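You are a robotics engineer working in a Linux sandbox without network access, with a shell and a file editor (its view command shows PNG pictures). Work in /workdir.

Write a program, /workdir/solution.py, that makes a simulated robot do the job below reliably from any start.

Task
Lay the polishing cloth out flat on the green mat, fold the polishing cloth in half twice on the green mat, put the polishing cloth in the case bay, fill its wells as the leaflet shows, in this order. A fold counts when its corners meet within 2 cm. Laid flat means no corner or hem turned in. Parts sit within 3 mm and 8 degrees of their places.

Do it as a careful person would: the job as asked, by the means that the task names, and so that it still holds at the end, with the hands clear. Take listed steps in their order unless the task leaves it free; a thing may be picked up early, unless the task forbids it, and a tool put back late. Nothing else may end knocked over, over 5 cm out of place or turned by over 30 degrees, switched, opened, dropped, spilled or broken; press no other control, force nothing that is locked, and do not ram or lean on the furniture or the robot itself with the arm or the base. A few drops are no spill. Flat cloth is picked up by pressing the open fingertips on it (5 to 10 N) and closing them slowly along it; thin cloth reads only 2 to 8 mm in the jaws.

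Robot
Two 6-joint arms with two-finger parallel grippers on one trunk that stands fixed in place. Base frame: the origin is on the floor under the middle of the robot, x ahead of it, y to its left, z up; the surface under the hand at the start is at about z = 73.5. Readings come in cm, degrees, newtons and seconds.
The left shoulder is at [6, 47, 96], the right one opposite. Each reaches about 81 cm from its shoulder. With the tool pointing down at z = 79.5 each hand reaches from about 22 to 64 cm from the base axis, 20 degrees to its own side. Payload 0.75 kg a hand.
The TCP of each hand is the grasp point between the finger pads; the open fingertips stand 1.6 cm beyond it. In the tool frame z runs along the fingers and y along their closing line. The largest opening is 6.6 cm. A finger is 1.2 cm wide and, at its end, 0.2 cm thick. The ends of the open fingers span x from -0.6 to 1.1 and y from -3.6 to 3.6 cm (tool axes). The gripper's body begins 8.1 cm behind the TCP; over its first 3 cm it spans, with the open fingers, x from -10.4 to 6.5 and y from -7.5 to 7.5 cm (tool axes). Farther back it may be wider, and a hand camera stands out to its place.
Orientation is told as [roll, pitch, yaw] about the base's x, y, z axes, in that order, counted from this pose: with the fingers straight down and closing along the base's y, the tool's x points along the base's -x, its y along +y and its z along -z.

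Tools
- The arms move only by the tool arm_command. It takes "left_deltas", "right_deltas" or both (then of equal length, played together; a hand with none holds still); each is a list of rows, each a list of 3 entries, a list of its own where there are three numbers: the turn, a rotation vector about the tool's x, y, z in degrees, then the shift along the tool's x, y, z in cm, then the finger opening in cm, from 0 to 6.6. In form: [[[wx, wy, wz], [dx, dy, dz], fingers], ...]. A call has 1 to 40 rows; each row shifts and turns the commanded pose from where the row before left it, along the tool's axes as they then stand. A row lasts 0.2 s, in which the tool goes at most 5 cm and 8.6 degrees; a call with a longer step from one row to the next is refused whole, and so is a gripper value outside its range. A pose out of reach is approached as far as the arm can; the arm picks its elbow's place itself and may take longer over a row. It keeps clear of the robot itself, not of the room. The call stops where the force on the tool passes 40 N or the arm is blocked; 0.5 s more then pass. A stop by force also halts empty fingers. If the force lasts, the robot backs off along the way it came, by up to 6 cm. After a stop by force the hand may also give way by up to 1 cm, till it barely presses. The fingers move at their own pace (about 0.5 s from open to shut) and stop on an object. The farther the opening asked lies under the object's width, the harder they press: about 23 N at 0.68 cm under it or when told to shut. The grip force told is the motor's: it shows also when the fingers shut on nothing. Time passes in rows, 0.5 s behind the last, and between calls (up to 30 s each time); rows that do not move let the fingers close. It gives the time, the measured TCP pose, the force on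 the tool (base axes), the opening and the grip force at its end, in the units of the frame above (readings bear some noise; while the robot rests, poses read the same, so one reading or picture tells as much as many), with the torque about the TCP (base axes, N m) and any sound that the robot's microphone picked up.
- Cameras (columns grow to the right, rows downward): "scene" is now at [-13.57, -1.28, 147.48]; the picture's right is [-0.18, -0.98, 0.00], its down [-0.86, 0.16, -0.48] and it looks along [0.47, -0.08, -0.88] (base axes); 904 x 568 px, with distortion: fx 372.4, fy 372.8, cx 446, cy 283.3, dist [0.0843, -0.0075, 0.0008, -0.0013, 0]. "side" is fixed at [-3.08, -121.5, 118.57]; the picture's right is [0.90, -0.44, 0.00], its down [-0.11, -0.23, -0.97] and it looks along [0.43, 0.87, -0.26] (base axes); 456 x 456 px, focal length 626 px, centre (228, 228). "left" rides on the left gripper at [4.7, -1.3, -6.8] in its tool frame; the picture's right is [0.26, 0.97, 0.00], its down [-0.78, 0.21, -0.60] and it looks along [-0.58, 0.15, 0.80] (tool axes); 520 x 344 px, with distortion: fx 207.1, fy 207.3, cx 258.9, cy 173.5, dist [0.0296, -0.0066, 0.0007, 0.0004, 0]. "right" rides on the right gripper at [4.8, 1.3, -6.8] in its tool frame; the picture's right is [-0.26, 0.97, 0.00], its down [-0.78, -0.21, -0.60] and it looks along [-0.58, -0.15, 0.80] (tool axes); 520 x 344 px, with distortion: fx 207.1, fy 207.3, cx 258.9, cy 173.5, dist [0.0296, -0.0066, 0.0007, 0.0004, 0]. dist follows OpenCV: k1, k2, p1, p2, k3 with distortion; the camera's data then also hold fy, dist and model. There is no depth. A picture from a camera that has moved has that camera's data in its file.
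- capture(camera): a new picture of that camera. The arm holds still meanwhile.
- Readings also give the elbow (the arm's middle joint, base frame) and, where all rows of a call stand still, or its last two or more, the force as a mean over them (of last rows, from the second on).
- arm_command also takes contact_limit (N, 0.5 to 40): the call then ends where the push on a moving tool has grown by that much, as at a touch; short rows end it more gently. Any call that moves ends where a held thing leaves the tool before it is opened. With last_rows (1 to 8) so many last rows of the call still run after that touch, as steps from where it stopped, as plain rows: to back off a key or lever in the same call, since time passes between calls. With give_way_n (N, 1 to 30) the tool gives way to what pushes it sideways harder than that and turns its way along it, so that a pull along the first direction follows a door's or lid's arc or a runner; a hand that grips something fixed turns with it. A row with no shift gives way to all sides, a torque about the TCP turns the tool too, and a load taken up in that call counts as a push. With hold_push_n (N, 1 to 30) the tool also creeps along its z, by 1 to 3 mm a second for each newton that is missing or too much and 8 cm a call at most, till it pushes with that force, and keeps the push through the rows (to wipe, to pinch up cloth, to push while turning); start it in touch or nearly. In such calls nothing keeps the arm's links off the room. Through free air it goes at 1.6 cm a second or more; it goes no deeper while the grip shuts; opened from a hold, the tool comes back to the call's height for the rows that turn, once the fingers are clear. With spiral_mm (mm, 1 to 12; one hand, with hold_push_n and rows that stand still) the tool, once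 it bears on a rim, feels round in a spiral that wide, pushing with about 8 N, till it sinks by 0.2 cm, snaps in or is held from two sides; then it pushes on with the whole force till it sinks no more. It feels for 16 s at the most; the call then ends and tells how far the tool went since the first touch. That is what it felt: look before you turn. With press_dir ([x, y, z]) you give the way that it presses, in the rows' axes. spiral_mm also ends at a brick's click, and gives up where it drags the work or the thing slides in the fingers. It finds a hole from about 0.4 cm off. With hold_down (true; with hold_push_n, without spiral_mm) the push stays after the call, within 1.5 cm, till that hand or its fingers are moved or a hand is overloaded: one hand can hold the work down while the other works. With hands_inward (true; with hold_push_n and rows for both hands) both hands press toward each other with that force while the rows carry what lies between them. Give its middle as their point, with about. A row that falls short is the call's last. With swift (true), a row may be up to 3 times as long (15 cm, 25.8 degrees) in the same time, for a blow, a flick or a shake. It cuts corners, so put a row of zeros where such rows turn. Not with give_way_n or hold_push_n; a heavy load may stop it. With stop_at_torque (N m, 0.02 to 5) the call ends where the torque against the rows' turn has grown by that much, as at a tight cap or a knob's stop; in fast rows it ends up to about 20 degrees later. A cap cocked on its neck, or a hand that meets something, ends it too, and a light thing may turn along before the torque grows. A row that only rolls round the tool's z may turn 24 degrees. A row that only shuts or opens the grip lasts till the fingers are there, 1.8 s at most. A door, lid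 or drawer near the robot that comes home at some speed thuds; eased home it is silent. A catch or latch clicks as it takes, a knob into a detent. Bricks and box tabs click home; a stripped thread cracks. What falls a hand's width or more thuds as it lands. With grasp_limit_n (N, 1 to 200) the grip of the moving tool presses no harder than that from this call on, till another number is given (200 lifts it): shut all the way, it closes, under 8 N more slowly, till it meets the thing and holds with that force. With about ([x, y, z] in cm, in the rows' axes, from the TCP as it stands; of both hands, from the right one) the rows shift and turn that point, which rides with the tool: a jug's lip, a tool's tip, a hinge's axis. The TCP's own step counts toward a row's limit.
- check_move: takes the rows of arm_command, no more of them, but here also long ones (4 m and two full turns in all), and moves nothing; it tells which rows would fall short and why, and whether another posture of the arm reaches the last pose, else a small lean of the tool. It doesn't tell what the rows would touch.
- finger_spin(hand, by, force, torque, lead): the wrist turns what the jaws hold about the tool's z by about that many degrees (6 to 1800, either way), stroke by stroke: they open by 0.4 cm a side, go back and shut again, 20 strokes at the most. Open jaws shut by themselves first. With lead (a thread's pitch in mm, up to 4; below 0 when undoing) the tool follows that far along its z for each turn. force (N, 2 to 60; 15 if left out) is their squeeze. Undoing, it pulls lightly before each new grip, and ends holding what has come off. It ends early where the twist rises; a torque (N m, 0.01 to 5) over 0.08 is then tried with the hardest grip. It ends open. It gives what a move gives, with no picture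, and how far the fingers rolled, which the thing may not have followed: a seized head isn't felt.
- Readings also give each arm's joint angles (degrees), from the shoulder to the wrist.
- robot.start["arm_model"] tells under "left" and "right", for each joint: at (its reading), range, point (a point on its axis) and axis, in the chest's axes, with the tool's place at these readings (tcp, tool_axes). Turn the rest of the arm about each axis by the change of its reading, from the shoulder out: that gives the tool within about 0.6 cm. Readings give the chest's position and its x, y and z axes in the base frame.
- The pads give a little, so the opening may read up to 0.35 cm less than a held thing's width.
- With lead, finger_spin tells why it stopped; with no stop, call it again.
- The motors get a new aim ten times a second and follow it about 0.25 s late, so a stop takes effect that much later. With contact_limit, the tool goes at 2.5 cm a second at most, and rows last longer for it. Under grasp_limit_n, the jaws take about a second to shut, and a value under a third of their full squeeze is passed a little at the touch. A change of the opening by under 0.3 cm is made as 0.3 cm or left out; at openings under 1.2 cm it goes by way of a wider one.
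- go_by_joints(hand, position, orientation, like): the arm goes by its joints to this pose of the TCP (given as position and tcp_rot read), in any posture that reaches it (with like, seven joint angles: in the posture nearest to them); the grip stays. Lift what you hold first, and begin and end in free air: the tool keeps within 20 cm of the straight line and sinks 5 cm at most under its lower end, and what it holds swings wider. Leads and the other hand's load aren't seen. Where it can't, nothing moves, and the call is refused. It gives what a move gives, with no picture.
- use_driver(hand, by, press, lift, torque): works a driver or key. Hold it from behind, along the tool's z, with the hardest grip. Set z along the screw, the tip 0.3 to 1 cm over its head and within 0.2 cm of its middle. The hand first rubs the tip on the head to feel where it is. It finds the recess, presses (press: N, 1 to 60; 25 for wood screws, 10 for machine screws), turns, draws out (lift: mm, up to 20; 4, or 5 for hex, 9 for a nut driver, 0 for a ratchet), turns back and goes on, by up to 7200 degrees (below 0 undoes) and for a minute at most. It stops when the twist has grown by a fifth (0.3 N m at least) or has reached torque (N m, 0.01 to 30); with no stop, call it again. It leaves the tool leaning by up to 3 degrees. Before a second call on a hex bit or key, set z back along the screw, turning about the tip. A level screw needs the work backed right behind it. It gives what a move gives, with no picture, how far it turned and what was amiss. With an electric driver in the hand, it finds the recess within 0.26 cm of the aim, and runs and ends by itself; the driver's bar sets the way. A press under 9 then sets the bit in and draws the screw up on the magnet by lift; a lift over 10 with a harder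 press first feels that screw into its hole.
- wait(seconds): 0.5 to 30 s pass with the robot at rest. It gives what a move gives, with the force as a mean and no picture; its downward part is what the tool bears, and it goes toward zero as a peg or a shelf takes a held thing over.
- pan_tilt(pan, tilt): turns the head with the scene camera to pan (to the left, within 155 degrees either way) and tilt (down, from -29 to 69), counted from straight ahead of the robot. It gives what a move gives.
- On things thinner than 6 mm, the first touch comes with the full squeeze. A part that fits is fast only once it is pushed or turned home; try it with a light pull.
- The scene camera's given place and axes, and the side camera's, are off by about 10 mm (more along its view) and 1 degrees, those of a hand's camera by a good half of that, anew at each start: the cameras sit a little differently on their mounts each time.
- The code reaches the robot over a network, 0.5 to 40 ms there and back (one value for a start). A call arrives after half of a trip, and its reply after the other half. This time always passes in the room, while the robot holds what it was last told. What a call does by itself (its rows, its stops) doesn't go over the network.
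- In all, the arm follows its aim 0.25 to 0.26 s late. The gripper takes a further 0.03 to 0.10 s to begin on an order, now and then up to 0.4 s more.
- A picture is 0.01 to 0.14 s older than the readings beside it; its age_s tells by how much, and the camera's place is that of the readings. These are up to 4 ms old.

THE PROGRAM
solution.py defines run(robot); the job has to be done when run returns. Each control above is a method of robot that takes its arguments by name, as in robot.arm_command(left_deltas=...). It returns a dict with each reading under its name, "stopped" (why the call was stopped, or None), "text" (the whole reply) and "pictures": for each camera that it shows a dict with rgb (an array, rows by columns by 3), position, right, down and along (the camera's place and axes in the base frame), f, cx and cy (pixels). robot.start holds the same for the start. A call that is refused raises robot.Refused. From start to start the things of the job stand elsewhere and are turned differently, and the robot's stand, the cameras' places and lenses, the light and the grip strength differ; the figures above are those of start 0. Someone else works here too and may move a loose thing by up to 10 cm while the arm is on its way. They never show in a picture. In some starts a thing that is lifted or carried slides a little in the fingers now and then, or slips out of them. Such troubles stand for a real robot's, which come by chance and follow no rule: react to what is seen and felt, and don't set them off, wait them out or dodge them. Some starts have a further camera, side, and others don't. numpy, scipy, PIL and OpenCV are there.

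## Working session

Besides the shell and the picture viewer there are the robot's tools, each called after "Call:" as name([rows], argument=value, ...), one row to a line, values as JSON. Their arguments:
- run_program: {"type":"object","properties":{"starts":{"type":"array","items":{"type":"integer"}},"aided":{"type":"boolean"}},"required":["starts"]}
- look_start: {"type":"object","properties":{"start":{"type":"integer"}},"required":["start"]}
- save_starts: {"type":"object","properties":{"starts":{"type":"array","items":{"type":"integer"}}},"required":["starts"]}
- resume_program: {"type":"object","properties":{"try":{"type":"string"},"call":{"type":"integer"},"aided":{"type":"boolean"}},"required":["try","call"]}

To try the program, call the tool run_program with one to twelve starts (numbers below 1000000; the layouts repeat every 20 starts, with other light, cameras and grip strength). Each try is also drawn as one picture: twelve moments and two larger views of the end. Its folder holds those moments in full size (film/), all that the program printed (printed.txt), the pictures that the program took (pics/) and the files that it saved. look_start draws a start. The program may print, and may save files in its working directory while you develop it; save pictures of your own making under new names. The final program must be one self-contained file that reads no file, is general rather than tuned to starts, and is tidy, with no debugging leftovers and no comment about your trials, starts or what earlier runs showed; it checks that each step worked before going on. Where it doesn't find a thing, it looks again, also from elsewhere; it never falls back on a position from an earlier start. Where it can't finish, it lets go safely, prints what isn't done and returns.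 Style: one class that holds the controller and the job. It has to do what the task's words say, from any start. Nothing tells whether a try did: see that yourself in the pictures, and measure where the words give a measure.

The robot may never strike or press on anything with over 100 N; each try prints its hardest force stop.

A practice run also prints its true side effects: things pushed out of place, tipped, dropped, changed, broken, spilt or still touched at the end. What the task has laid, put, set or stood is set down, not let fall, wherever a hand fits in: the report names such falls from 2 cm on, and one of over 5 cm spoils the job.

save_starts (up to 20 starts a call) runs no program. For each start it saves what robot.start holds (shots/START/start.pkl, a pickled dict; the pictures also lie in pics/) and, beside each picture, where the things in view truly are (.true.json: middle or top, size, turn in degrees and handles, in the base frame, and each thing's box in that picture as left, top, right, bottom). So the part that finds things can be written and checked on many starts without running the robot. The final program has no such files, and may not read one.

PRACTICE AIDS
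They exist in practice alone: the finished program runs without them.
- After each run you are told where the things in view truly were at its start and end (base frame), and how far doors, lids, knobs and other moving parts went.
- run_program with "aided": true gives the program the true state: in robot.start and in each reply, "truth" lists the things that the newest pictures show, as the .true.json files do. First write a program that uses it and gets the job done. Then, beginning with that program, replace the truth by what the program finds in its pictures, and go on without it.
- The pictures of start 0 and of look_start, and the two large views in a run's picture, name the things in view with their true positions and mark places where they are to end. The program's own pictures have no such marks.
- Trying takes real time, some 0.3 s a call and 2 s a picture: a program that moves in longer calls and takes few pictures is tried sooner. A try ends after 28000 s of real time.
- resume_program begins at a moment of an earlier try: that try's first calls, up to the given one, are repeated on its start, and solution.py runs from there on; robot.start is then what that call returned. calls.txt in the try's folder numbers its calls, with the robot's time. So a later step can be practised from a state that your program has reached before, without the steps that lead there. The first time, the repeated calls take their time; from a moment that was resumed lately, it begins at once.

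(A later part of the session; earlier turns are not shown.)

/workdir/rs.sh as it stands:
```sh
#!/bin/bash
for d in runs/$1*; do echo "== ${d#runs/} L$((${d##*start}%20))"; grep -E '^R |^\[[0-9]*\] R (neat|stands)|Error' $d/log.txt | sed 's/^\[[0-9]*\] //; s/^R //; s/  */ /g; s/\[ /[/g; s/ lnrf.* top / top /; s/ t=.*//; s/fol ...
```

Call:
run_program(starts=[660,661,662,663,664,665,666,667,668,669,670,671], aided=true)

```text
start 660: the program ran to its end; ended at 659 s after 503 calls; force stops 3, the hardest at 41 N; side effects: none; picture: runs/109_start660/film.png
truly, at the start (base frame, cm): polishing cloth middle [51.6, 38.3, 74.9], its own corners [[55.9, 45.3, 72.0], [48.5, 39.7, 73.6], [42.5, 30.1, 73.6], [62.6, 35.6, 73.6]], 27% lying open; green mat top [51.0, 6.0, 73.7], turned -90.0 degrees; case bay top [56.5, -25.0, 73.9], turned -90.0 degrees; lens spray middle [32.7, -27.9, 77.9], turned 76.0 degrees; dust blower middle [41.3, -27.2, 77.9], turned -83.0 degrees; swab tube middle [33.1, -17.2, 77.3], turned -169.0 degrees; dusting brush middle [42.0, -33.4, 77.1], turned -109.0 degrees; grease pot middle [41.3, -20.6, 75.3], turned 159.0 degrees; colour filter middle [36.6, -38.0, 75.1], turned -121.0 degrees; colour filter middle [49.2, -49.6, 75.1], turned 172.0 degrees; optics care case middle [56.5, -30.0, 74.7], turned -90.0 degrees; narrow copper plate middle [37.0, -49.5, 74.9], turned -90.0 degrees; wide copper plate middle [37.0, -54.5, 74.9], turned -90.0 degrees; plate rest middle [37.0, -58.5, 74.1], turned 0.0 degrees
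truly, at the end (base frame, cm): polishing cloth middle [42.5, 4.0, 75.3], its own corners [[55.0, 6.1, 75.4], [36.2, 14.4, 74.8], [46.9, 8.3, 74.0], [37.1, 14.6, 75.7]], 22% lying open; green mat top [51.0, 6.0, 73.7], turned -90.0 degrees; case bay top [56.5, -25.0, 73.9], turned -90.0 degrees; lens spray middle [32.7, -27.9, 77.9], turned 76.0 degrees; dust blower middle [41.3, -27.2, 77.9], turned -83.0 degrees; swab tube middle [33.1, -17.2, 77.3], turned -169.0 degrees; dusting brush middle [42.0, -33.4, 77.1], turned -109.0 degrees; grease pot middle [41.3, -20.6, 75.3], turned 159.0 degrees; colour filter middle [36.6, -38.0, 75.1], turned -121.0 degrees; colour filter middle [49.2, -49.6, 75.1], turned 172.0 degrees; narrow copper plate middle [37.0, -49.5, 74.9], turned -90.0 degrees; wide copper plate middle [37.0, -54.5, 74.9], turned -90.0 degrees; plate rest middle [37.0, -58.5, 74.1], turned 0.0 degrees; wide copper plate middle [37.0, -61.3, 74.9], turned -90.0 degrees; narrow copper plate middle [37.0, -66.7, 74.9], turned -90.0 degrees; lower cell frame middle [47.0, -60.0, 74.1], turned -90.0 degrees

start 661: the program ran to its end; ended at 656 s after 515 calls; force stops 0; side effects: none; picture: runs/109_start661/film.png
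truly, at the start (base frame, cm): polishing cloth middle [57.3, 41.9, 75.0], its own corners [[62.3, 47.9, 74.1], [54.1, 44.9, 73.6], [45.7, 33.3, 74.2], [68.7, 41.2, 73.6]], 32% lying open; green mat top [51.0, 16.0, 73.7], turned -90.0 degrees; case bay top [56.5, -15.0, 73.9], turned -90.0 degrees; lens spray middle [42.1, -30.5, 77.9], turned -99.0 degrees; dust blower middle [40.8, -15.4, 77.9], turned -153.0 degrees; swab tube middle [33.8, -9.8, 77.3], turned 54.0 degrees; dusting brush middle [32.0, -18.3, 77.1], turned -76.0 degrees; grease pot middle [38.0, -21.5, 75.3], turned -94.0 degrees; colour filter middle [40.7, -8.1, 75.1], turned 174.0 degrees; colour filter middle [35.4, -27.6, 75.1], turned -119.0 degrees; narrow copper plate middle [37.0, -39.5, 74.9], turned -90.0 degrees
truly, at the end (base frame, cm): polishing cloth middle [46.2, 21.4, 73.9], its own corners [[53.3, 42.6, 73.6], [33.0, 21.0, 73.8], [54.0, 1.3, 74.0], [32.4, 21.4, 74.0]], 51% lying open; green mat top [51.0, 16.0, 73.7], turned -90.0 degrees; case bay top [56.5, -15.0, 73.9], turned -90.0 degrees; lens spray middle [42.1, -30.5, 77.9], turned -99.0 degrees; dust blower middle [40.8, -15.4, 77.9], turned -153.0 degrees; swab tube middle [33.8, -9.8, 77.3], turned 54.0 degrees; dusting brush middle [32.0, -18.3, 77.1], turned -76.0 degrees; grease pot middle [38.0, -21.5, 75.3], turned -94.0 degrees; colour filter middle [40.7, -8.1, 75.1], turned 174.0 degrees; colour filter middle [35.4, -27.6, 75.1], turned -119.0 degrees; wide copper plate middle [37.0, -44.5, 74.9], turned -90.0 degrees; wide copper plate middle [37.0, -51.3, 74.9], turned -90.0 degrees; narrow copper plate middle [37.0, -39.5, 74.9], turned -90.0 degrees; plate rest middle [37.0, -48.5, 74.1], turned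 0.0 degrees; narrow copper plate middle [37.0, -56.7, 74.9], turned -90.0 degrees; lower cell frame middle [47.0, -50.0, 74.1], turned -90.0 degrees

start 662: the program ran to its end; ended at 712 s after 544 calls; force stops 2, the hardest at 40 N; side effects: none; picture: runs/109_start662/film.png
truly, at the start (base frame, cm): polishing cloth middle [46.0, 44.3, 74.4], its own corners [[39.6, 51.6, 64.7], [42.0, 45.5, 73.6], [42.3, 31.7, 73.6], [53.0, 46.0, 73.8]], 24% lying open; green mat top [46.0, 11.0, 73.7], turned -90.0 degrees; case bay top [51.5, -20.0, 73.9], turned -90.0 degrees; lens spray middle [27.3, -31.9, 77.9], turned 96.0 degrees; dust blower middle [34.7, -25.3, 77.9], turned -6.0 degrees; swab tube middle [39.6, -44.9, 77.3], turned 174.0 degrees; dusting brush middle [33.4, -31.0, 77.1], turned 92.0 degrees; grease pot middle [27.3, -12.3, 75.3], turned -8.0 degrees; colour filter middle [34.8, -18.8, 75.1], turned -117.0 degrees; colour filter middle [34.9, -37.1, 75.1], turned 33.0 degrees; optics care case middle [51.5, -25.0, 74.7], turned -90.0 degrees; narrow copper plate middle [32.0, -44.5, 74.9], turned -90.0 degrees; wide copper plate middle [32.0, -49.5, 74.9], turned -90.0 degrees; lower cell frame middle [42.0, -55.0, 74.1], turned -90.0 degrees; upper cell frame middle [51.0, -55.0, 74.0], turned -90.0 degrees; leaflet middle [77.0, -18.2, 86.8], turned -90.0 degrees
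truly, at the end (base frame, cm): polishing cloth middle [42.6, 9.8, 73.9], its own corners [[29.2, -6.0, 74.0], [57.6, -2.4, 75.6], [56.7, 25.0, 74.7], [27.6, 23.5, 73.8]], 96% lying open; green mat top [46.0, 11.0, 73.7], turned -90.0 degrees; case bay top [51.5, -20.0, 73.9], turned -90.0 degrees; lens spray middle [27.3, -31.9, 77.9], turned 96.0 degrees; dust blower middle [34.7, -25.3, 77.9], turned -6.0 degrees; swab tube middle [39.6, -44.9, 77.3], turned 174.0 degrees; dusting brush middle [33.4, -31.0, 77.1], turned 92.0 degrees; grease pot middle [27.3, -12.3, 75.3], turned -8.0 degrees; colour filter middle [34.8, -18.8, 75.1], turned -117.0 degrees; colour filter middle [34.9, -37.1, 75.1], turned 33.0 degrees; wide copper plate middle [32.0, -49.5, 74.9], turned -90.0 degrees; narrow copper plate middle [32.0, -44.5, 74.9], turned -90.0 degrees; wide copper plate middle [32.0, -56.3, 74.9], turned -90.0 degrees; plate rest middle [32.0, -53.5, 74.1], turned 0.0 degrees; narrow copper plate middle [32.0, -61.7, 74.9], turned -90.0 degrees; lower cell frame middle [42.0, -55.0, 74.1], turned -90.0 degrees

start 663: the program ran to its end; ended at 657 s after 525 calls; force stops 2, the hardest at 40 N; side effects: none; picture: runs/109_start663/film.png
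truly, at the start (base frame, cm): polishing cloth middle [47.6, 26.2, 75.3], its own corners [[50.8, 33.6, 75.0], [44.9, 27.6, 73.6], [42.4, 13.7, 74.6], [55.5, 28.4, 73.6]], 23% lying open; green mat top [46.0, 6.0, 73.7], turned -90.0 degrees; case bay top [51.5, -25.0, 73.9], turned -90.0 degrees; lens spray middle [34.1, -27.6, 77.9], turned -39.0 degrees; dust blower middle [36.2, -18.2, 77.9], turned -57.0 degrees; swab tube middle [36.8, -34.3, 77.3], turned -85.0 degrees; dusting brush middle [32.0, -42.7, 77.1], turned -41.0 degrees; grease pot middle [41.4, -48.8, 75.3], turned -94.0 degrees; colour filter middle [26.9, -31.6, 75.1], turned -22.0 degrees; colour filter middle [27.8, -20.5, 75.1], turned -107.0 degrees; optics care case middle [51.5, -30.0, 74.7], turned -90.0 degrees; narrow copper plate middle [32.0, -49.5, 74.9], turned -90.0 degrees; leaflet middle [78.1, -18.3, 86.8], turned -89.0 degrees; wide copper plate middle [32.0, -54.5, 74.9], turned -90.0 degrees
truly, at the end (base frame, cm): polishing cloth middle [43.6, 7.9, 73.8], its own corners [[29.1, 21.9, 73.8], [29.2, -7.0, 74.2], [58.8, -6.5, 74.1], [57.8, 21.8, 75.5]], 99% lying open; green mat top [46.0, 6.0, 73.7], turned -90.0 degrees; case bay top [51.5, -25.0, 73.9], turned -90.0 degrees; lens spray middle [34.1, -27.6, 77.9], turned -39.0 degrees; dust blower middle [36.2, -18.2, 77.9], turned -57.0 degrees; swab tube middle [36.8, -34.3, 77.3], turned -85.0 degrees; dusting brush middle [32.0, -42.7, 77.1], turned -41.0 degrees; grease pot middle [41.4, -48.8, 75.3], turned -94.0 degrees; colour filter middle [26.9, -31.6, 75.1], turned -22.0 degrees; colour filter middle [27.8, -20.5, 75.1], turned -107.0 degrees; narrow copper plate middle [32.0, -49.5, 74.9], turned -90.0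 degrees; wide copper plate middle [32.0, -54.5, 74.9], turned -90.0 degrees; plate rest middle [32.0, -58.5, 74.1], turned 0.0 degrees; wide copper plate middle [32.0, -61.3, 74.9], turned -90.0 degrees; narrow copper plate middle [32.0, -66.7, 74.9], turned -90.0 degrees; lower cell frame middle [42.0, -60.0, 74.1], turned -90.0 degrees

start 664: the program ran to its end; ended at 701 s after 548 calls; force stops 5, the hardest at 40 N; side effects: none; picture: runs/109_start664/film.png
truly, at the start (base frame, cm): polishing cloth middle [50.1, 27.2, 75.3], its own corners [[50.8, 34.2, 73.6], [46.3, 26.8, 73.6], [49.2, 13.9, 73.8], [59.5, 32.4, 73.6]], 26% lying open; green mat top [51.0, 1.0, 73.7], turned -90.0 degrees; case bay top [56.5, -30.0, 73.9], turned -90.0 degrees; lens spray middle [31.9, -44.8, 77.9], turned -91.0 degrees; dust blower middle [39.4, -31.6, 77.9], turned 161.0 degrees; swab tube middle [41.1, -40.1, 77.3], turned 78.0 degrees; dusting brush middle [38.8, -25.9, 77.1], turned -176.0 degrees; grease pot middle [33.8, -20.1, 75.3], turned -129.0 degrees; colour filter middle [33.2, -39.1, 75.1], turned -27.0 degrees; colour filter middle [32.5, -31.4, 75.1], turned -113.0 degrees; optics care case middle [56.5, -35.0, 74.7], turned -90.0 degrees; narrow copper plate middle [37.0, -54.5, 74.9], turned -90.0 degrees; wide copper plate middle [37.0, -59.5, 74.9], turned -90.0 degrees; plate rest middle [37.0, -63.5, 74.1], turned 0.0 degrees; leaflet middle [79.9, -35.2, 86.8], turned -96.0 degrees
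truly, at the end (base frame, cm): polishing cloth middle [43.9, 9.1, 74.5], its own corners [[44.1, 17.2, 76.3], [41.3, -5.3, 74.4], [39.9, 7.8, 74.7], [44.9, 19.9, 73.6]], 37% lying open; green mat top [51.0, 1.0, 73.7], turned -90.0 degrees; case bay top [56.5, -30.0, 73.9], turned -90.0 degrees; lens spray middle [31.9, -44.8, 77.9], turned -91.0 degrees; dust blower middle [39.4, -31.6, 77.9], turned 161.0 degrees; swab tube middle [41.1, -40.1, 77.3], turned 78.0 degrees; dusting brush middle [38.8, -25.9, 77.1], turned -176.0 degrees; grease pot middle [33.8, -20.1, 75.3], turned -129.0 degrees; colour filter middle [33.2, -39.1, 75.1], turned -27.0 degrees; colour filter middle [32.5, -31.4, 75.1], turned -113.0 degrees; narrow copper plate middle [37.0, -54.5, 74.9], turned -90.0 degrees; wide copper plate middle [37.0, -59.5, 74.9], turned -90.0 degrees; plate rest middle [37.0, -63.5, 74.1], turned 0.0 degrees; wide copper plate middle [37.0, -66.3, 74.9], turned -90.0 degrees; narrow copper plate middle [37.0, -71.7, 74.9], turned -90.0 degrees; lower cell frame middle [47.0, -65.0, 74.1], turned -90.0 degrees

start 665: the program ran to its end; ended at 665 s after 481 calls; force stops 2, the hardest at 40 N; side effects: none; picture: runs/109_start665/film.png
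truly, at the start (base frame, cm): polishing cloth middle [56.5, 47.8, 74.9], its own corners [[56.3, 56.7, 71.7], [51.7, 49.4, 73.6], [50.8, 36.8, 73.6], [62.8, 47.9, 73.6]], 28% lying open; green mat top [56.0, 16.0, 73.7], turned -90.0 degrees; case bay top [61.5, -15.0, 73.9], turned -90.0 degrees; lens spray middle [44.5, -11.1, 77.9], turned 142.0 degrees; dust blower middle [38.8, -13.1, 77.9], turned -10.0 degrees; swab tube middle [43.3, -22.1, 77.3], turned 38.0 degrees; dusting brush middle [48.4, -39.2, 77.1], turned 141.0 degrees; grease pot middle [37.8, -19.6, 75.3], turned -93.0 degrees; colour filter middle [46.4, -27.6, 75.1], turned 33.0 degrees; colour filter middle [37.2, -29.1, 75.1], turned -14.0 degrees; narrow copper plate middle [42.0, -39.5, 74.9], turned -90.0 degrees
truly, at the end (base frame, cm): polishing cloth middle [47.7, 18.5, 74.6], its own corners [[47.1, 17.6, 73.8], [55.3, 31.4, 74.3], [59.7, 28.2, 73.8], [46.7, 11.8, 74.6]], 38% lying open; green mat top [56.0, 16.0, 73.7], turned -90.0 degrees; case bay top [61.5, -15.0, 73.9], turned -90.0 degrees; lens spray middle [44.5, -11.1, 77.9], turned 142.0 degrees; dust blower middle [38.8, -13.1, 77.9], turned -10.0 degrees; swab tube middle [43.3, -22.1, 77.3], turned 38.0 degrees; dusting brush middle [48.4, -39.2, 77.1], turned 141.0 degrees; grease pot middle [37.8, -19.6, 75.3], turned -93.0 degrees; colour filter middle [46.4, -27.6, 75.1], turned 33.0 degrees; colour filter middle [37.2, -29.1, 75.1], turned -14.0 degrees; wide copper plate middle [42.0, -44.5, 74.9], turned -90.0 degrees; wide copper plate middle [42.0, -51.3, 74.9], turned -90.0 degrees; narrow copper plate middle [42.0, -39.5, 74.9], turned -90.0 degrees; plate rest middle [42.0, -48.5, 74.1], turned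 0.0 degrees; narrow copper plate middle [42.0, -56.7, 74.9], turned -90.0 degrees; lower cell frame middle [52.0, -50.0, 74.1], turned -90.0 degrees

start 666: the program ran to its end; ended at 649 s after 516 calls; force stops 2, the hardest at 40 N; side effects: none; picture: runs/109_start666/film.png
truly, at the start (base frame, cm): polishing cloth middle [48.9, 33.3, 75.1], its own corners [[54.1, 39.4, 74.1], [46.3, 36.4, 73.6], [38.2, 24.5, 73.8], [60.5, 33.7, 73.6]], 31% lying open; green mat top [46.0, 6.0, 73.7], turned -90.0 degrees; case bay top [51.5, -25.0, 73.9], turned -90.0 degrees; lens spray middle [27.2, -37.1, 77.9], turned 3.0 degrees; dust blower middle [35.7, -38.6, 77.9], turned -172.0 degrees; swab tube middle [27.4, -18.0, 77.3], turned 63.0 degrees; dusting brush middle [33.2, -16.8, 77.1], turned 59.0 degrees; grease pot middle [36.1, -29.6, 75.3], turned 61.0 degrees; colour filter middle [42.8, -48.6, 75.1], turned 167.0 degrees; colour filter middle [29.3, -22.8, 75.1], turned -178.0 degrees; optics care case middle [51.5, -30.0, 74.7], turned -90.0 degrees; narrow copper plate middle [32.0, -49.5, 74.9], turned -90.0 degrees; wide copper plate middle [32.0, -54.5, 74.9], turned -90.0 degrees; leaflet middle [77.6, -19.7, 86.8], turned -93.0 degrees; lower cell frame middle [42.0, -60.0, 74.1], turned -90.0 degrees; upper cell frame middle [51.0, -60.0, 74.0], turned -90.0 degrees
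truly, at the end (base frame, cm): polishing cloth middle [39.7, 5.9, 73.9], its own corners [[47.0, -8.6, 74.6], [46.1, 21.1, 74.6], [46.2, 20.5, 74.2], [46.8, -8.7, 74.0]], 52% lying open; green mat top [46.0, 6.0, 73.7], turned -90.0 degrees; case bay top [51.5, -25.0, 73.9], turned -90.0 degrees; lens spray middle [27.2, -37.1, 77.9], turned 3.0 degrees; dust blower middle [35.7, -38.6, 77.9], turned -172.0 degrees; swab tube middle [27.4, -18.0, 77.3], turned 63.0 degrees; dusting brush middle [33.2, -16.8, 77.1], turned 59.0 degrees; grease pot middle [36.1, -29.6, 75.3], turned 61.0 degrees; colour filter middle [42.8, -48.6, 75.1], turned 167.0 degrees; colour filter middle [29.3, -22.8, 75.1], turned -178.0 degrees; narrow copper plate middle [32.0, -49.5, 74.9], turned -90.0 degrees; wide copper plate middle [32.0, -54.5, 74.9], turned -90.0 degrees; plate rest middle [32.0, -58.5, 74.1], turned 0.0 degrees; wide copper plate middle [32.0, -61.3, 74.9], turned -90.0 degrees; narrow copper plate middle [32.0, -66.7, 74.9], turned -90.0 degrees; lower cell frame middle [42.0, -60.0, 74.1], turned -90.0 degrees

start 667: the program ran to its end; ended at 597 s after 514 calls; force stops 0; side effects: none; picture: runs/109_start667/film.png
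truly, at the start (base frame, cm): polishing cloth middle [44.8, 22.6, 75.2], its own corners [[48.9, 28.4, 74.7], [41.8, 24.7, 73.6], [36.3, 14.6, 73.8], [55.6, 21.6, 73.6]], 25% lying open; green mat top [51.0, -4.0, 73.7], turned -90.0 degrees; case bay top [56.5, -35.0, 73.9], turned -90.0 degrees; lens spray middle [33.5, -46.0, 77.9], turned -143.0 degrees; dust blower middle [41.6, -35.1, 77.9], turned -109.0 degrees; swab tube middle [30.6, -26.1, 77.3], turned -20.0 degrees; dusting brush middle [32.9, -50.8, 77.1], turned 14.0 degrees; grease pot middle [36.7, -27.6, 75.3], turned 53.0 degrees; colour filter middle [40.0, -41.1, 75.1], turned -78.0 degrees; colour filter middle [34.5, -39.5, 75.1], turned -114.0 degrees; optics care case middle [56.5, -40.0, 74.7], turned -90.0 degrees; narrow copper plate middle [37.0, -59.5, 74.9], turned -90.0 degrees; wide copper plate middle [37.0, -64.5, 74.9], turned -90.0 degrees; plate rest middle [37.0, -68.5, 74.1], turned 0.0 degrees
truly, at the end (base frame, cm): polishing cloth middle [56.7, -35.8, 74.3], its own corners [[64.2, -28.6, 74.4], [63.5, -28.9, 74.2], [63.6, -29.1, 74.0], [63.1, -28.6, 74.6]], 26% lying open; green mat top [51.0, -4.0, 73.7], turned -90.0 degrees; case bay top [56.5, -35.0, 73.9], turned -90.0 degrees; lens spray middle [63.8, -47.2, 78.3], turned 116.0 degrees; dust blower middle [63.8, -52.1, 78.3], turned -132.0 degrees; swab tube middle [58.3, -47.2, 77.7], turned -58.0 degrees; dusting brush middle [58.4, -52.2, 77.5], turned 27.0 degrees; grease pot middle [54.0, -49.8, 75.7], turned 10.0 degrees; colour filter middle [49.3, -47.2, 75.5], turned -87.0 degrees; colour filter middle [49.3, -52.3, 75.5], turned -134.0 degrees; narrow copper plate middle [37.0, -59.5, 74.9],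 turned -90.0 degrees; wide copper plate middle [37.0, -64.5, 74.9], turned -90.0 degrees; plate rest middle [37.0, -68.5, 74.1], turned 0.0 degrees; wide copper plate middle [37.0, -71.3, 74.9], turned -90.0 degrees; narrow copper plate middle [37.0, -76.7, 74.9], turned -90.0 degrees

start 668: the program ran to its end; ended at 690 s after 509 calls; force stops 58, the hardest at 40 N; side effects: none; picture: runs/109_start668/film.png
truly, at the start (base frame, cm): polishing cloth middle [43.5, 29.1, 75.1], its own corners [[48.3, 34.5, 74.0], [40.3, 31.5, 73.6], [32.0, 20.9, 73.6], [55.7, 27.6, 73.6]], 31% lying open; green mat top [46.0, 1.0, 73.7], turned -90.0 degrees; case bay top [51.5, -30.0, 73.9], turned -90.0 degrees; lens spray middle [36.2, -36.2, 77.9], turned -44.0 degrees; dust blower middle [35.5, -45.2, 77.9], turned -137.0 degrees; swab tube middle [37.6, -53.6, 77.3], turned 157.0 degrees; dusting brush middle [30.1, -23.6, 77.1], turned -164.0 degrees; grease pot middle [35.0, -22.9, 75.3], turned 93.0 degrees; colour filter middle [29.3, -41.5, 75.1], turned 104.0 degrees; colour filter middle [33.7, -29.1, 75.1], turned -3.0 degrees; optics care case middle [51.5, -35.0, 74.7], turned -90.0 degrees; narrow copper plate middle [32.0, -54.5, 74.9], turned -90.0 degrees; wide copper plate middle [32.0, -59.5, 74.9], turned -90.0 degrees; plate rest middle [32.0, -63.5, 74.1], turned 0.0 degrees; lower cell frame middle [42.0, -65.0, 74.1], turned -90.0 degrees; wide copper plate middle [32.0, -66.3, 74.9], turned -90.0 degrees
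truly, at the end (base frame, cm): polishing cloth middle [44.6, 11.8, 75.1], its own corners [[35.7, -6.6, 74.9], [40.6, 20.7, 73.6], [47.3, 19.6, 73.6], [48.9, 11.0, 73.5]], 40% lying open; green mat top [46.0, 1.0, 73.7], turned -90.0 degrees; case bay top [51.5, -30.0, 73.9], turned -90.0 degrees; lens spray middle [36.2, -36.2, 77.9], turned -44.0 degrees; dust blower middle [35.5, -45.2, 77.9], turned -137.0 degrees; swab tube middle [37.6, -53.6, 77.3], turned 157.0 degrees; dusting brush middle [30.1, -23.6, 77.1], turned -164.0 degrees; grease pot middle [35.0, -22.9, 75.3], turned 93.0 degrees; colour filter middle [29.3, -41.5, 75.1], turned 104.0 degrees; colour filter middle [33.7, -29.1, 75.1], turned -3.0 degrees; narrow copper plate middle [32.0, -54.5, 74.9], turned -90.0 degrees; wide copper plate middle [32.0, -59.5, 74.9], turned -90.0 degrees; plate rest middle [32.0, -63.5, 74.1], turned 0.0 degrees; wide copper plate middle [32.0, -66.3, 74.9], turned -90.0 degrees; narrow copper plate middle [32.0, -71.7, 74.9], turned -90.0 degrees; lower cell frame middle [42.0, -65.0, 74.1], turned -90.0 degrees

start 669: the program ran to its end; ended at 659 s after 542 calls; force stops 4, the hardest at 40 N; side effects: none; picture: runs/109_start669/film.png
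truly, at the start (base frame, cm): polishing cloth middle [46.9, 38.5, 74.6], its own corners [[44.4, 47.0, 64.6], [43.6, 41.1, 73.6], [36.6, 28.2, 73.6], [57.8, 37.0, 73.6]], 31% lying open; green mat top [46.0, 6.0, 73.7], turned -90.0 degrees; case bay top [51.5, -25.0, 73.9], turned -90.0 degrees; lens spray middle [29.2, -36.9, 77.9], turned -79.0 degrees; dust blower middle [36.0, -15.1, 77.9], turned 148.0 degrees; swab tube middle [37.0, -43.7, 77.3], turned -107.0 degrees; dusting brush middle [29.4, -15.5, 77.1], turned -39.0 degrees; grease pot middle [34.1, -27.8, 75.3], turned -68.0 degrees; colour filter middle [29.7, -42.1, 75.1], turned 100.0 degrees; colour filter middle [31.7, -21.4, 75.1], turned 43.0 degrees; optics care case middle [51.5, -30.0, 74.7], turned -90.0 degrees; narrow copper plate middle [32.0, -49.5, 74.9], turned -90.0 degrees; wide copper plate middle [32.0, -54.5, 74.9], turned -90.0 degrees
truly, at the end (base frame, cm): polishing cloth middle [50.2, 4.8, 73.9], its own corners [[58.9, 19.2, 73.8], [62.0, -8.8, 73.9], [35.8, -9.8, 73.8], [35.8, 19.7, 73.8]], 91% lying open; green mat top [46.0, 6.0, 73.7], turned -90.0 degrees; case bay top [51.5, -25.0, 73.9], turned -90.0 degrees; lens spray middle [29.2, -36.9, 77.9], turned -79.0 degrees; dust blower middle [36.0, -15.1, 77.9], turned 148.0 degrees; swab tube middle [37.0, -43.7, 77.3], turned -107.0 degrees; dusting brush middle [29.4, -15.5, 77.1], turned -39.0 degrees; grease pot middle [34.1, -27.8, 75.3], turned -68.0 degrees; colour filter middle [29.7, -42.1, 75.1], turned 100.0 degrees; colour filter middle [31.7, -21.4, 75.1], turned 43.0 degrees; narrow copper plate middle [32.0, -49.5, 74.9], turned -90.0 degrees; wide copper plate middle [32.0, -54.5, 74.9],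 turned -90.0 degrees; wide copper plate middle [32.0, -61.3, 74.9], turned -90.0 degrees; plate rest middle [32.0, -58.5, 74.1], turned 0.0 degrees; narrow copper plate middle [32.0, -66.7, 74.9], turned -90.0 degrees; lower cell frame middle [42.0, -60.0, 74.1], turned -90.0 degrees

start 670: the program ran to its end; ended at 656 s after 534 calls; force stops 5, the hardest at 40 N; side effects: none; picture: runs/109_start670/film.png
truly, at the start (base frame, cm): polishing cloth middle [52.9, 33.4, 75.2], its own corners [[55.7, 40.6, 74.0], [49.8, 33.8, 73.6], [48.8, 22.7, 73.8], [61.7, 35.8, 73.6]], 23% lying open; green mat top [46.0, 11.0, 73.7], turned -90.0 degrees; case bay top [51.5, -20.0, 73.9], turned -90.0 degrees; lens spray middle [38.0, -10.2, 77.9], turned 1.0 degrees; dust blower middle [35.4, -16.2, 77.9], turned -94.0 degrees; swab tube middle [35.5, -36.8, 77.3], turned -8.0 degrees; dusting brush middle [28.3, -29.5, 77.1], turned -26.0 degrees; grease pot middle [29.6, -22.3, 75.3], turned -70.0 degrees; colour filter middle [34.4, -31.9, 75.1], turned 98.0 degrees; colour filter middle [28.8, -14.8, 75.1], turned 86.0 degrees; optics care case middle [51.5, -25.0, 74.7], turned -90.0 degrees; narrow copper plate middle [32.0, -44.5, 74.9], turned -90.0 degrees; wide copper plate middle [32.0, -49.5, 74.9], turned -90.0 degrees; leaflet middle [77.5, -18.4, 86.8], turned -88.0 degrees; plate rest middle [32.0, -53.5, 74.1], turned 0.0 degrees
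truly, at the end (base frame, cm): polishing cloth middle [48.5, 13.6, 73.8], its own corners [[34.3, 28.7, 74.5], [63.7, 27.9, 73.8], [62.8, -1.5, 73.8], [33.3, -0.8, 73.8]], 99% lying open; green mat top [46.0, 11.0, 73.7], turned -90.0 degrees; case bay top [51.5, -20.0, 73.9], turned -90.0 degrees; lens spray middle [38.0, -10.2, 77.9], turned 1.0 degrees; dust blower middle [35.4, -16.2, 77.9], turned -94.0 degrees; swab tube middle [35.5, -36.8, 77.3], turned -8.0 degrees; dusting brush middle [28.3, -29.5, 77.1], turned -26.0 degrees; grease pot middle [29.6, -22.3, 75.3], turned -70.0 degrees; colour filter middle [34.4, -31.9, 75.1], turned 98.0 degrees; colour filter middle [28.8, -14.8, 75.1], turned 86.0 degrees; narrow copper plate middle [32.0, -44.5, 74.9], turned -90.0 degrees; wide copper plate middle [32.0, -49.5, 74.9], turned -90.0 degrees; wide copper plate middle [32.0, -56.3, 74.9], turned -90.0 degrees; plate rest middle [32.0, -53.5, 74.1], turned 0.0 degrees; narrow copper plate middle [32.0, -61.7, 74.9], turned -90.0 degrees; lower cell frame middle [42.0, -55.0, 74.1], turned -90.0 degrees

start 671: the program ran to its end; ended at 735 s after 592 calls; force stops 0; side effects: none; picture: runs/109_start671/film.png
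truly, at the start (base frame, cm): polishing cloth middle [51.0, 36.2, 75.2], its own corners [[56.3, 41.8, 74.3], [47.6, 38.7, 73.6], [40.8, 27.7, 73.9], [62.0, 33.2, 73.6]], 28% lying open; green mat top [51.0, 11.0, 73.7], turned -90.0 degrees; case bay top [56.5, -20.0, 73.9], turned -90.0 degrees; lens spray middle [39.1, -21.0, 77.9], turned -94.0 degrees; dust blower middle [41.4, -31.5, 77.9], turned 17.0 degrees; swab tube middle [43.1, -42.2, 77.3], turned -54.0 degrees; dusting brush middle [41.6, -13.8, 77.1], turned -69.0 degrees; grease pot middle [49.8, -44.0, 75.3], turned 5.0 degrees; colour filter middle [32.0, -37.3, 75.1], turned -30.0 degrees; colour filter middle [35.0, -28.5, 75.1], turned -117.0 degrees; optics care case middle [56.5, -25.0, 74.7], turned -90.0 degrees; narrow copper plate middle [37.0, -44.5, 74.9], turned -90.0 degrees; wide copper plate middle [37.0, -49.5, 74.9], turned -90.0 degrees; plate rest middle [37.0, -53.5, 74.1], turned 0.0 degrees; wide copper plate middle [37.0, -56.3, 74.9], turned -90.0 degrees; lower cell frame middle [47.0, -55.0, 74.1], turned -90.0 degrees
truly, at the end (base frame, cm): polishing cloth middle [55.8, -20.9, 74.3], its own corners [[62.4, -13.0, 74.6], [61.8, -13.7, 74.3], [61.8, -13.5, 74.2], [62.1, -13.1, 74.7]], 26% lying open; green mat top [51.0, 11.0, 73.7], turned -90.0 degrees; case bay top [56.6, -19.7, 73.9], turned -90.0 degrees; lens spray middle [63.7, -32.0, 78.3], turned -118.0 degrees; dust blower middle [63.6, -36.9, 78.3], turned 6.0 degrees; swab tube middle [58.3, -31.9, 77.7], turned -44.0 degrees; dusting brush middle [58.3, -37.0, 77.5], turned -101.0 degrees; grease pot middle [53.9, -34.4, 75.7], turned 14.0 degrees; colour filter middle [49.2, -31.9, 75.5], turned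 -36.0 degrees; colour filter middle [49.2, -36.9, 75.5], turned -139.0 degrees; narrow copper plate middle [37.0, -44.5, 74.9], turned -90.0 degrees; wide copper plate middle [37.0, -49.5, 74.9], turned -90.0 degrees; wide copper plate middle [37.0, -56.3, 74.9], turned -90.0 degrees; plate rest middle [37.0, -53.5, 74.1], turned 0.0 degrees; narrow copper plate middle [37.0, -61.7, 74.9], turned -90.0 degrees; lower cell frame middle [47.0, -55.0, 74.1], turned -90.0 degrees
```

```bash
cd /workdir; ./rs.sh 109 1500
```

```text
== 109_start660 L0
draw; A@95/29.3; pull; flat@128 a866 top 0.6 over -1.4 #3; F1 0.22/0.22 a446 [15.2 30.3] @161 #4; F2 False 0.15/0.26 a392 [16. 27.2] @213 #5; 
  unfold-strip; A@278/29.2; flat@282 a866 top 1.2 over 0.5 #6; F1 0.22/0.22 a431 [14.8 30.7] @315 #7; 
  unfold-strip; A-fail@338/-; B@384/28.3; A@434/40.1; B@488/27.9; B@533/28.1; draw; B@616/25.6; draw; timeout;  [stops f3 l0 s0]
== 109_start661 L1
draw; A@99/28.2; spread; pull; pull; pull; back; flat@239 a857 top 1.0 over -1.1 #7; F1 0.25/0.25 a447 [15.3 30.5] @274 #8; F2 False 0.11/0.22 a377 [16.2 26.9] @330 #9; 
  unfold-strip; A@388/29.9; pull; pull; B@490/29.1; pull; B@565/29.0; pull; A@645/41.0; timeout;  [stops f0 l0 s0]
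== 109_start662 L2
draw; A@95/29.0; spread; flat@130 a866 top 0.9 over 0.1 #3; F1 0.19/0.28 a436 [14.8 30.2] @164 #4; F2 0.23/0.23 a228 [15.2 15.6] SP 2.24 @223 #5; stow True 0.37 a225 [15.6 15.8] SP 1.59 @254 #6; neat? step 0.36 angle 89 blunt 0.6 sides [15.3 15.8]; MEET True; 
  unfold-square 0.43 @286; B@337/26.1; A@394/20.8; A@458(b)/40.4; B@509/27.7; pull; flat@542 a864 top 1.2 over -1.1 #12; F1 0.27/0.21 a441 [15.4 30.1] @576 #13; F2 False 0.05/0.22 a406 [15.7 28.5] @643 #14; 
  unfold-strip; A@702/28.9; timeout;  [stops f2 l1 s0]
== 109_start663 L3
draw; A@99/38.2; B@148/29.7; pull; flat@176 a878 top 1.5 over -1.5 #4; F1 0.27/0.23 a451 [15.4 30.5] @209 #5; F2 False 0.19/0.23 a395 [15.7 27.1] @253 #6; 
  unfold-strip; A-fail@303/29.3; A@383/39.3; B@435/28.9; A@484/29.3; flat@490 a872 top 0.8 over 0.1 #10; F1 0.29/0.29 a451 [15.5 30.8] @523 #11; F2 False 0.19/0.19 a400 [15.8 27.7] @564 #12; 
  unfold-strip; A@621/28.7; pull; timeout;  [stops f2 l0 s0]
== 109_start664 L4
draw; A@103/29.4; pull; flat@134 a879 top 0.4 over -1.2 #3; F1 0.25/0.22 a448 [15.1 30.4] @168 #4; F2 False 0.18/0.29 a376 [16.1 26. ] @216 #5; 
  unfold-strip; A@284/29.5; pull; flat@314 a871 top 0.6 over -0.6 #7; F1 0.25/0.29 a447 [15.1 31.2] @348 #8; F2 False 0.18/0.29 a380 [16.2 26.8] @393 #9; 
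  unfold-strip; A@454/29.3; pull; flat@483 a875 top 0.6 over -1.5 #11; F1 0.29/0.29 a447 [15.3 30. ] @517 #12; F2 0.29/0.29 a230 [16.1 16.2] SP 2.37 @565 #13; stow True 0.40 a230 [15.7 16. ] SP 1.71 @600 #14; neat? step 1.75 angle 92 blunt 0.1 sides [15.5 16. ]; MEET False; 
  unfold-square 0.32 @628; draw; timeout;  [stops f5 l0 s1]
== 109_start665 L5
draw; A-fail@80/25.7; draw; A@194/26.3; spread; pull; pull; B@333/26.9; pull; B@413/29.3; pull; A-fail@450/-; B@500/29.7; pull; draw; A@618(b)/33.2; draw; timeout;  [stops f2 l0 s0]
== 109_start666 L6
draw; A@91/29.1; spread; pull; flat@145 a869 top 0.5 over -0.9 #4; F1 0.22/0.26 a444 [15.2 30.2] @178 #5; F2 0.26/0.22 a220 [15.1 16.3] SP 1.92 @232 #6; 
  unfold-square 0.35 @257; A@319/40.5; B@370/28.0; A@412/28.0; pull; flat@444 a875 top 0.7 over -1.4 #11; F1 0.26/0.26 a439 [15. 30.4] @478 #12; F2 False 0.19/0.26 a394 [15.8 26.9] @523 #13; 
  unfold-strip; A@580/29.6; pull; flat@612 a876 top 1.0 over -0.7 #15; timeout;  [stops f2 l0 s0]
== 109_start667 L7
draw; A@91/28.2; spread; flat@123 a866 top 0.5 over -1.0 #3; F1 0.25/0.28 a447 [15.3 30.3] @155 #4; F2 0.23/0.30 a230 [15.4 16. ] SP 1.42 @214 #5; stow True 0.35 a230 [15.6 15.8] SP 1.12 @247 #6; neat? step 0.46 angle 90 blunt 0.3 sides [15.4 16. ]; MEET True; stands 0.12 seen 78 like 0.78; part dust blower True 54s  (73.9, 0); stands 0.10 seen 176 like 0.73; part lens spray True 46s  (73.9, 0); stands 0.11 seen 83 like 0.66; part dusting brush True 56s  (73.9, 0); stands 0.15 seen 67 like 0.78; part swab tube True 42s  (73.9, 0); stands 1.49 seen 83 like 0.23; part grease pot True 49s  (73.9, 0); stands 0.09 seen 77 like 1.00; part green filter True 52s  (73.9, 0); stands 0.03 seen 30 like 0.97; part red filter True 42s  (73.9, 0);  [stops f0 l0 s1]
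== 109_start668 L8
draw; A@90/29.0; pull; pull; pull; pull; B@284/29.1; pull; flat@310 a868 top 0.8 over -1.4 #8; fold_once False 0.24/0.24 a267 [13.9 28.7] @362 #9; 
  unfold-square 0.12 @395; draw; B-fail@458/-; B-fail@492/-; B-fail@531/-; draw; draw; draw; timeout;  [stops f58 l2 s1]
== 109_start669 L9
draw; A@93/29.6; spread; pull; flat@155 a877 top 0.6 over -0.6 #4; F1 0.20 a441 [15.2 31.4] @201 #5; 
  unfold-strip; A@259/27.5; pull; B@337/28.6; pull; A@410/29.9; pull; B@476/27.8; pull; A@546/26.0; pull; pull; pull; pull; timeout;  [stops f4 l0 s0]
== 109_start670 L10
draw; A@100/28.6; spread; flat@132 a869 top 0.8 over -1.0 #3; F1 0.25/0.25 a442 [15. 30.4] @167 #4; F2 False 0.35/0.00 a418 [15.4 29.1] @216 #5; 
  unfold-strip; A@280/29.3; pull; flat@314 a876 top 0.8 over -1.6 #7; F1 0.28/0.23 a436 [15.1 30.5] @348 #8; F2 False 0.00/0.20 a398 [16.3 28.7] @391 #9; 
  unfold-strip; A-fail@391/-; B@437/29.1; A@488/29.7; B@542/29.8; A@617/29.0; pull; timeout;  [stops f5 l1 s24]
== 109_start671 L11
draw; A@95/26.9; spread; pull; pull; flat@188 a866 top 1.0 over -1.0 #5; F1 0.25/0.28 a443 [15. 30.1] @224 #6; F2 0.25/0.25 a231 [15.6 15.9] SP 1.40 @280 #7; stow True 0.46 a231 [15.7 15.9] SP 0.90 @313 #8; neat? step 0.75 angle 87 blunt 0.2 sides [15.4 15.5]; MEET True; stands 0.04 seen 67 like 0.83; part dust blower True 97s  (73.9, 0); stands 0.32 seen 42 like 0.77; part lens spray True 53s  (73.9, 0); stands 0.08 seen 78 like 0.64; part dusting brush True 52s  (73.9, 0); stands 0.23 seen 46 like 0.83; part swab tube True 59s  (73.9, 0); stands 0.59 seen 75 like 0.22; part grease pot True 52s  (73.9, 0); stands 0.09 seen 75 like 1.00; part green filter True 51s  (73.9, 0); stands 0.05 seen 48 like 0.99; part red filter True 48s  (73.9, 0);  [stops f0 l0 s0]
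```

```bash
cd /workdir; cat tmp/t23.py; python3 tmp/t23.py 105 106 107 109 | cut -c1-220
```

```text
import glob,re,sys,numpy as np
for r in sys.argv[1:]:
  for d in sorted(glob.glob(f'runs/{r}_*')):
    try: L=open(d+'/log.txt').read().split('\n')
    except: continue
    at='';snaps=[];bare='';ops=''
    for l in L:
        if 'SNAP' in l and '[[' in l: snaps.append(np.array(eval(re.search(r'\[\[.*\]\]',l).group(0))))
        if 'square at' in l: at=re.sub(r'\s+',' ',l.split('square at')[1].split(' t=')[0]).replace(' 0. ]',']')
        if 'R bare' in l: bare=l.split('bare')[1].split()[0]
        if '] pinch' in l: ops='/'.join(re.findall(r' op ([\d.]+)',l))
        if 'square along' in l and len(snaps)>2:
            a,o=[np.array(x.split(),float) for x in re.findall(r'\[([^\]]*)\]',l)[:2]]
            flat=snaps[-3]; c=flat-flat.mean(0)
            idx=[int(np.argmax(c[:,0]*sx+c[:,1]*sy)) for sx,sy in((1,1),(-1,1),(-1,-1),(1,-1))]
            q=snaps[-1]; sp=np.linalg.norm(q[:,None]-q[None],axis=-1).max()
            st=snaps[-2][idx]
            print(d[5:8],d[-3:],'L%-2d'%(int(d[-3:])%20),'SP %.1f'%sp,'al',' '.join('%4.1f'%v for v in a[idx]),'out',' '.join('%4.1f'%v for v in o[idx]),'| gapx %4.1f %4.1f'%(st[1,0]-st[0,0],st[2,0]-st[3,0]),'b',bare,ops,at[:44])
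105 560 L0  SP 1.0 al  0.4  0.2 -0.4 -0.2 out -0.4  0.4 -0.1  0.1 | gapx -0.1 -0.1 b 1.60 0.23/0.23  [-6. -0.04] 15 cost 14 rolls [-6. 18.]
105 562 L2  SP 1.4 al -0.2  0.1 -0.2  0.3 out  0.4  0.5 -0.3 -0.6 | gapx  0.1 -0.4 b 1.35 0.16/0.25  [-6.01 -1.96] 15 cost 9 rolls [15. 21.]
105 570 L10 SP 1.7 al -0.6  0.0 -0.0  0.6 out  0.3  0.5 -0.1 -0.6 | gapx  0.0 -0.3 b 1.50 0.19/0.27  [-1.5 0.03] 45 cost 10 rolls [12. 33.]
105 571 L11 SP 2.6 al  0.7  0.3 -0.1 -0.9 out -1.0  0.3 -0.3  1.0 | gapx -1.6 -0.3 b 1.55 0.17/0.36  [-3.03 -1.96] 30 cost 14 rolls [-6. 30.]
105 575 L15 SP 3.3 al -1.1  2.1 -0.3 -0.7 out  1.3  0.1 -0.6 -0.8 | gapx -0.1  0.0 b 0.95 0.16/0.18  [-6.02 -3.97] 15 cost 14 rolls [-6. 3.]
106 580 L0  SP 0.8 al -0.0  0.2 -0.2  0.1 out -0.2  0.4 -0.0 -0.1 | gapx -0.1 -0.2 b 1.65 0.24/0.35  [-8.96 -4.08] 0 cost 11 rolls [-12. 18.]
106 582 L2  SP 3.1 al -0.5  0.7 -0.1 -0.1 out  1.2  0.9 -0.3 -1.8 | gapx  0.0 -0.3 b 1.50 0.23  [-4.42 -8.05] 0 cost 10 rolls [-9. 21.]
106 588 L8  SP 1.2 al  0.5  0.2 -0.4 -0.2 out -0.7  0.4  0.1  0.1 | gapx -0.2 -0.5 b 1.20 0.23/0.38  [-5.96 2.11] 0 cost 9 rolls [-6. 18.]
106 590 L10 SP 1.2 al -0.4  0.3 -0.5  0.5 out  0.3  0.0 -0.2 -0.2 | gapx  0.0 -0.4 b 1.75 0.2  [-4.48 -8.01] 0 cost 10 rolls [-12. -9.]
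106 591 L11 SP 3.2 al  0.9  0.6  0.2 -1.8 out -0.8  0.3 -0.4  0.9 | gapx -1.0  0.0 b 2.20 0.16/0.37  [-6.01 -3.99] 15 cost 13 rolls [-9. 21.]
106 592 L12 SP 3.5 al  1.0  0.9 -1.5 -0.6 out -0.7 -0.6  1.7 -0.5 | gapx  0.0 -0.2 b 1.40 0.33  [-8.97 -8.03] 0 cost 12 rolls [-12. 21.]
106 599 L19 SP 1.6 al -0.3  0.3 -0.3  0.4 out  0.6  0.5 -0.3 -0.8 | gapx  0.2 -0.3 b 1.35 0.17/0.29  [-8.99 2.07] 0 cost 10 rolls [-9. 21.]
107 600 L0  SP 1.4 al  0.0  0.6 -0.1 -0.6 out  0.3  0.5 -0.4 -0.3 | gapx -0.1 -0.2 b 1.40 0.26/0.26  [-8.95 -4.11] 0 cost 11 rolls [-12. 18.]
107 605 L5  SP 4.6 al  0.2  1.8 -2.1  0.0 out -0.4 -1.2  1.2  0.5 | gapx  0.0  0.0 b 1.00 0.26/0.23  [-6.07 -9.96] 15 cost 15 rolls [-18. -6.]
107 606 L6  SP 1.4 al  0.6  0.5 -0.5 -0.6 out -0.4  0.6 -0.1 -0.1 | gapx  0.0 -0.3 b 1.40 0.27/0.25  [-7.5 -2.02] 0 cost 8 rolls [ 3. 21.]
107 609 L9  SP 1.5 al  0.3  0.6 -0.4 -0.7 out  0.0  0.0 -0.1  0.1 | gapx  0.1 -0.2 b 1.80 0.22/0.26  [-6. -1.99] 0 cost 9 rolls [-3. 21.]
107 611 L11 SP 2.2 al  0.5  1.0 -0.2 -1.1 out  0.5  0.2 -0.6 -0.1 | gapx  0.1 -0.1 b 1.25 0.18/0.24  [-7.45 -8.05] 0 cost 13 rolls [-21. 18.]
107 618 L18 SP 2.1 al -0.5 -0.0 -0.1  0.7 out  0.7  0.5 -0.4 -0.9 | gapx -0.1 -0.2 b 1.00 0.7/0.22  [-7.5 2.01] 0 cost 10 rolls [-9. 18.]
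107 618 L18 SP 2.1 al -0.7  0.0  0.1  0.5 out  0.6  0.4  0.1 -1.1 | gapx  0.1 -0.1 b 1.40 0.16/0.26  [-7.5 2.01] 0 cost 10 rolls [-9. 18.]
109 662 L2  SP 2.2 al -0.8  0.0  0.0  0.6 out  0.6  0.4 -0.1 -0.9 | gapx -0.8 -0.5 b 1.45 0.23/0.23  [-5.94 -8.04] 0 cost 9 rolls [-3. 21.]
109 664 L4  SP 2.4 al  0.9  0.8 -0.4 -1.4 out  0.1  0.2 -0.2 -0.2 | gapx -0.1  0.1 b 1.25 0.29/0.29  [-7.52 1.93] 0 cost 10 rolls [-9. 15.]
109 666 L6  SP 1.9 al  0.1  0.6 -0.3 -0.4 out  0.3  0.9 -0.8 -0.3 | gapx  0.0 -0.3 b 1.70 0.26/0.22  [-4.51 -1.99] 0 cost 9 rolls [-6. 21.]
109 667 L7  SP 1.4 al -0.5  0.8 -0.2 -0.1 out  0.5 -0.1 -0.1 -0.3 | gapx -0.1 -0.1 b 1.90 0.23/0.3  [-8.92 -4.18] -15 cost 10 rolls [15. 30.]
109 671 L11 SP 1.4 al  0.0  0.6 -0.3 -0.4 out  0.6  0.4 -0.4 -0.6 | gapx -0.1 -0.1 b 1.40 0.25/0.25  [-8.82 -8.2] 0 cost 13 rolls [-18. 21.]
```

```bash
cd /workdir; ls tmp/*.py | tr '\n' ' '; ls runs | sed 's/_start.*//' | uniq -c | awk '{printf "%s:%s ",$2,$1}'; ls notes* *.md 2>/dev/null
```

```text
tmp/a.py tmp/all.py tmp/b.py tmp/b1.py tmp/b2.py tmp/b3.py tmp/b4.py tmp/b5.py tmp/b6.py tmp/b7.py tmp/bd.py tmp/bl.py tmp/c0.py tmp/cu2.py tmp/e.py tmp/e1.py tmp/e2.py tmp/e3.py tmp/ed.py tmp/exp8.py tmp/exp_c.py tmp/exp_cyc.py tmp/exp_d.py tmp/exp_e.py tmp/exp_f.py tmp/exp_f2.py tmp/exp_fold.py tmp/exp_full.py tmp/exp_gather.py tmp/exp_re.py tmp/exp_v2.py tmp/feas.py tmp/ih.py tmp/k.py tmp/mk.py tmp/mk2.py tmp/off.py tmp/p1.py tmp/p2.py tmp/p3.py tmp/parts.py tmp/prof.py tmp/prof2.py tmp/r1.py tmp/sm.py tmp/sv.py tmp/t1.py tmp/t10.py tmp/t11.py tmp/t12.py tmp/t13.py tmp/t14.py tmp/t15.py tmp/t16.py tmp/t17.py tmp/t18.py tmp/t19.py tmp/t2.py tmp/t20.py tmp/t21.py tmp/t22.py tmp/t23.py tmp/t24.py tmp/t25.py tmp/t3.py tmp/t4.py tmp/t5.py tmp/t6.py tmp/t7.py tmp/t8.py tmp/t9.py tmp/tilt.py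 tmp/wells.py tmp/x.py 002:1 003:1 004:1 005:6 006:2 007:4 008:3 009:1 010:1 011:3 012:1 013:3 014:1 015:1 016:1 017:1 018:1 019:1 020:1 021:1 022:1 023:1 024:1 025:1 026:1 027:1 028:1 029:1 030:1 031:1 032:1 033:1 034:1 035:1 036:1 037:1 038:1 039:1 040:1 041:1 042:1 043:1 044:1 045:1 046:1 047:1 048:1 049:1 050:1 051:1 052:1 053:1 054:1 055:1 056:1 057:1 058:1 059:1 060:1 061:1 062:1 063:1 064:1 065:1 066:1 067:3 068:1 069:7 070:1 071:1 072:1 073:1 074:1 075:1 076:1 077:6 078:8 079:6 080:8 081:8 082:1 083:1 084:1 085:1 086:1 087:1 088:1 089:1 090:1 091:1 092:1 093:12 094:1 095:12 096:12 097:1 098:1 099:1 100:1 101:1 102:12 103:12 104:12 105:12 106:12 107:12 108:12 109:12 
```

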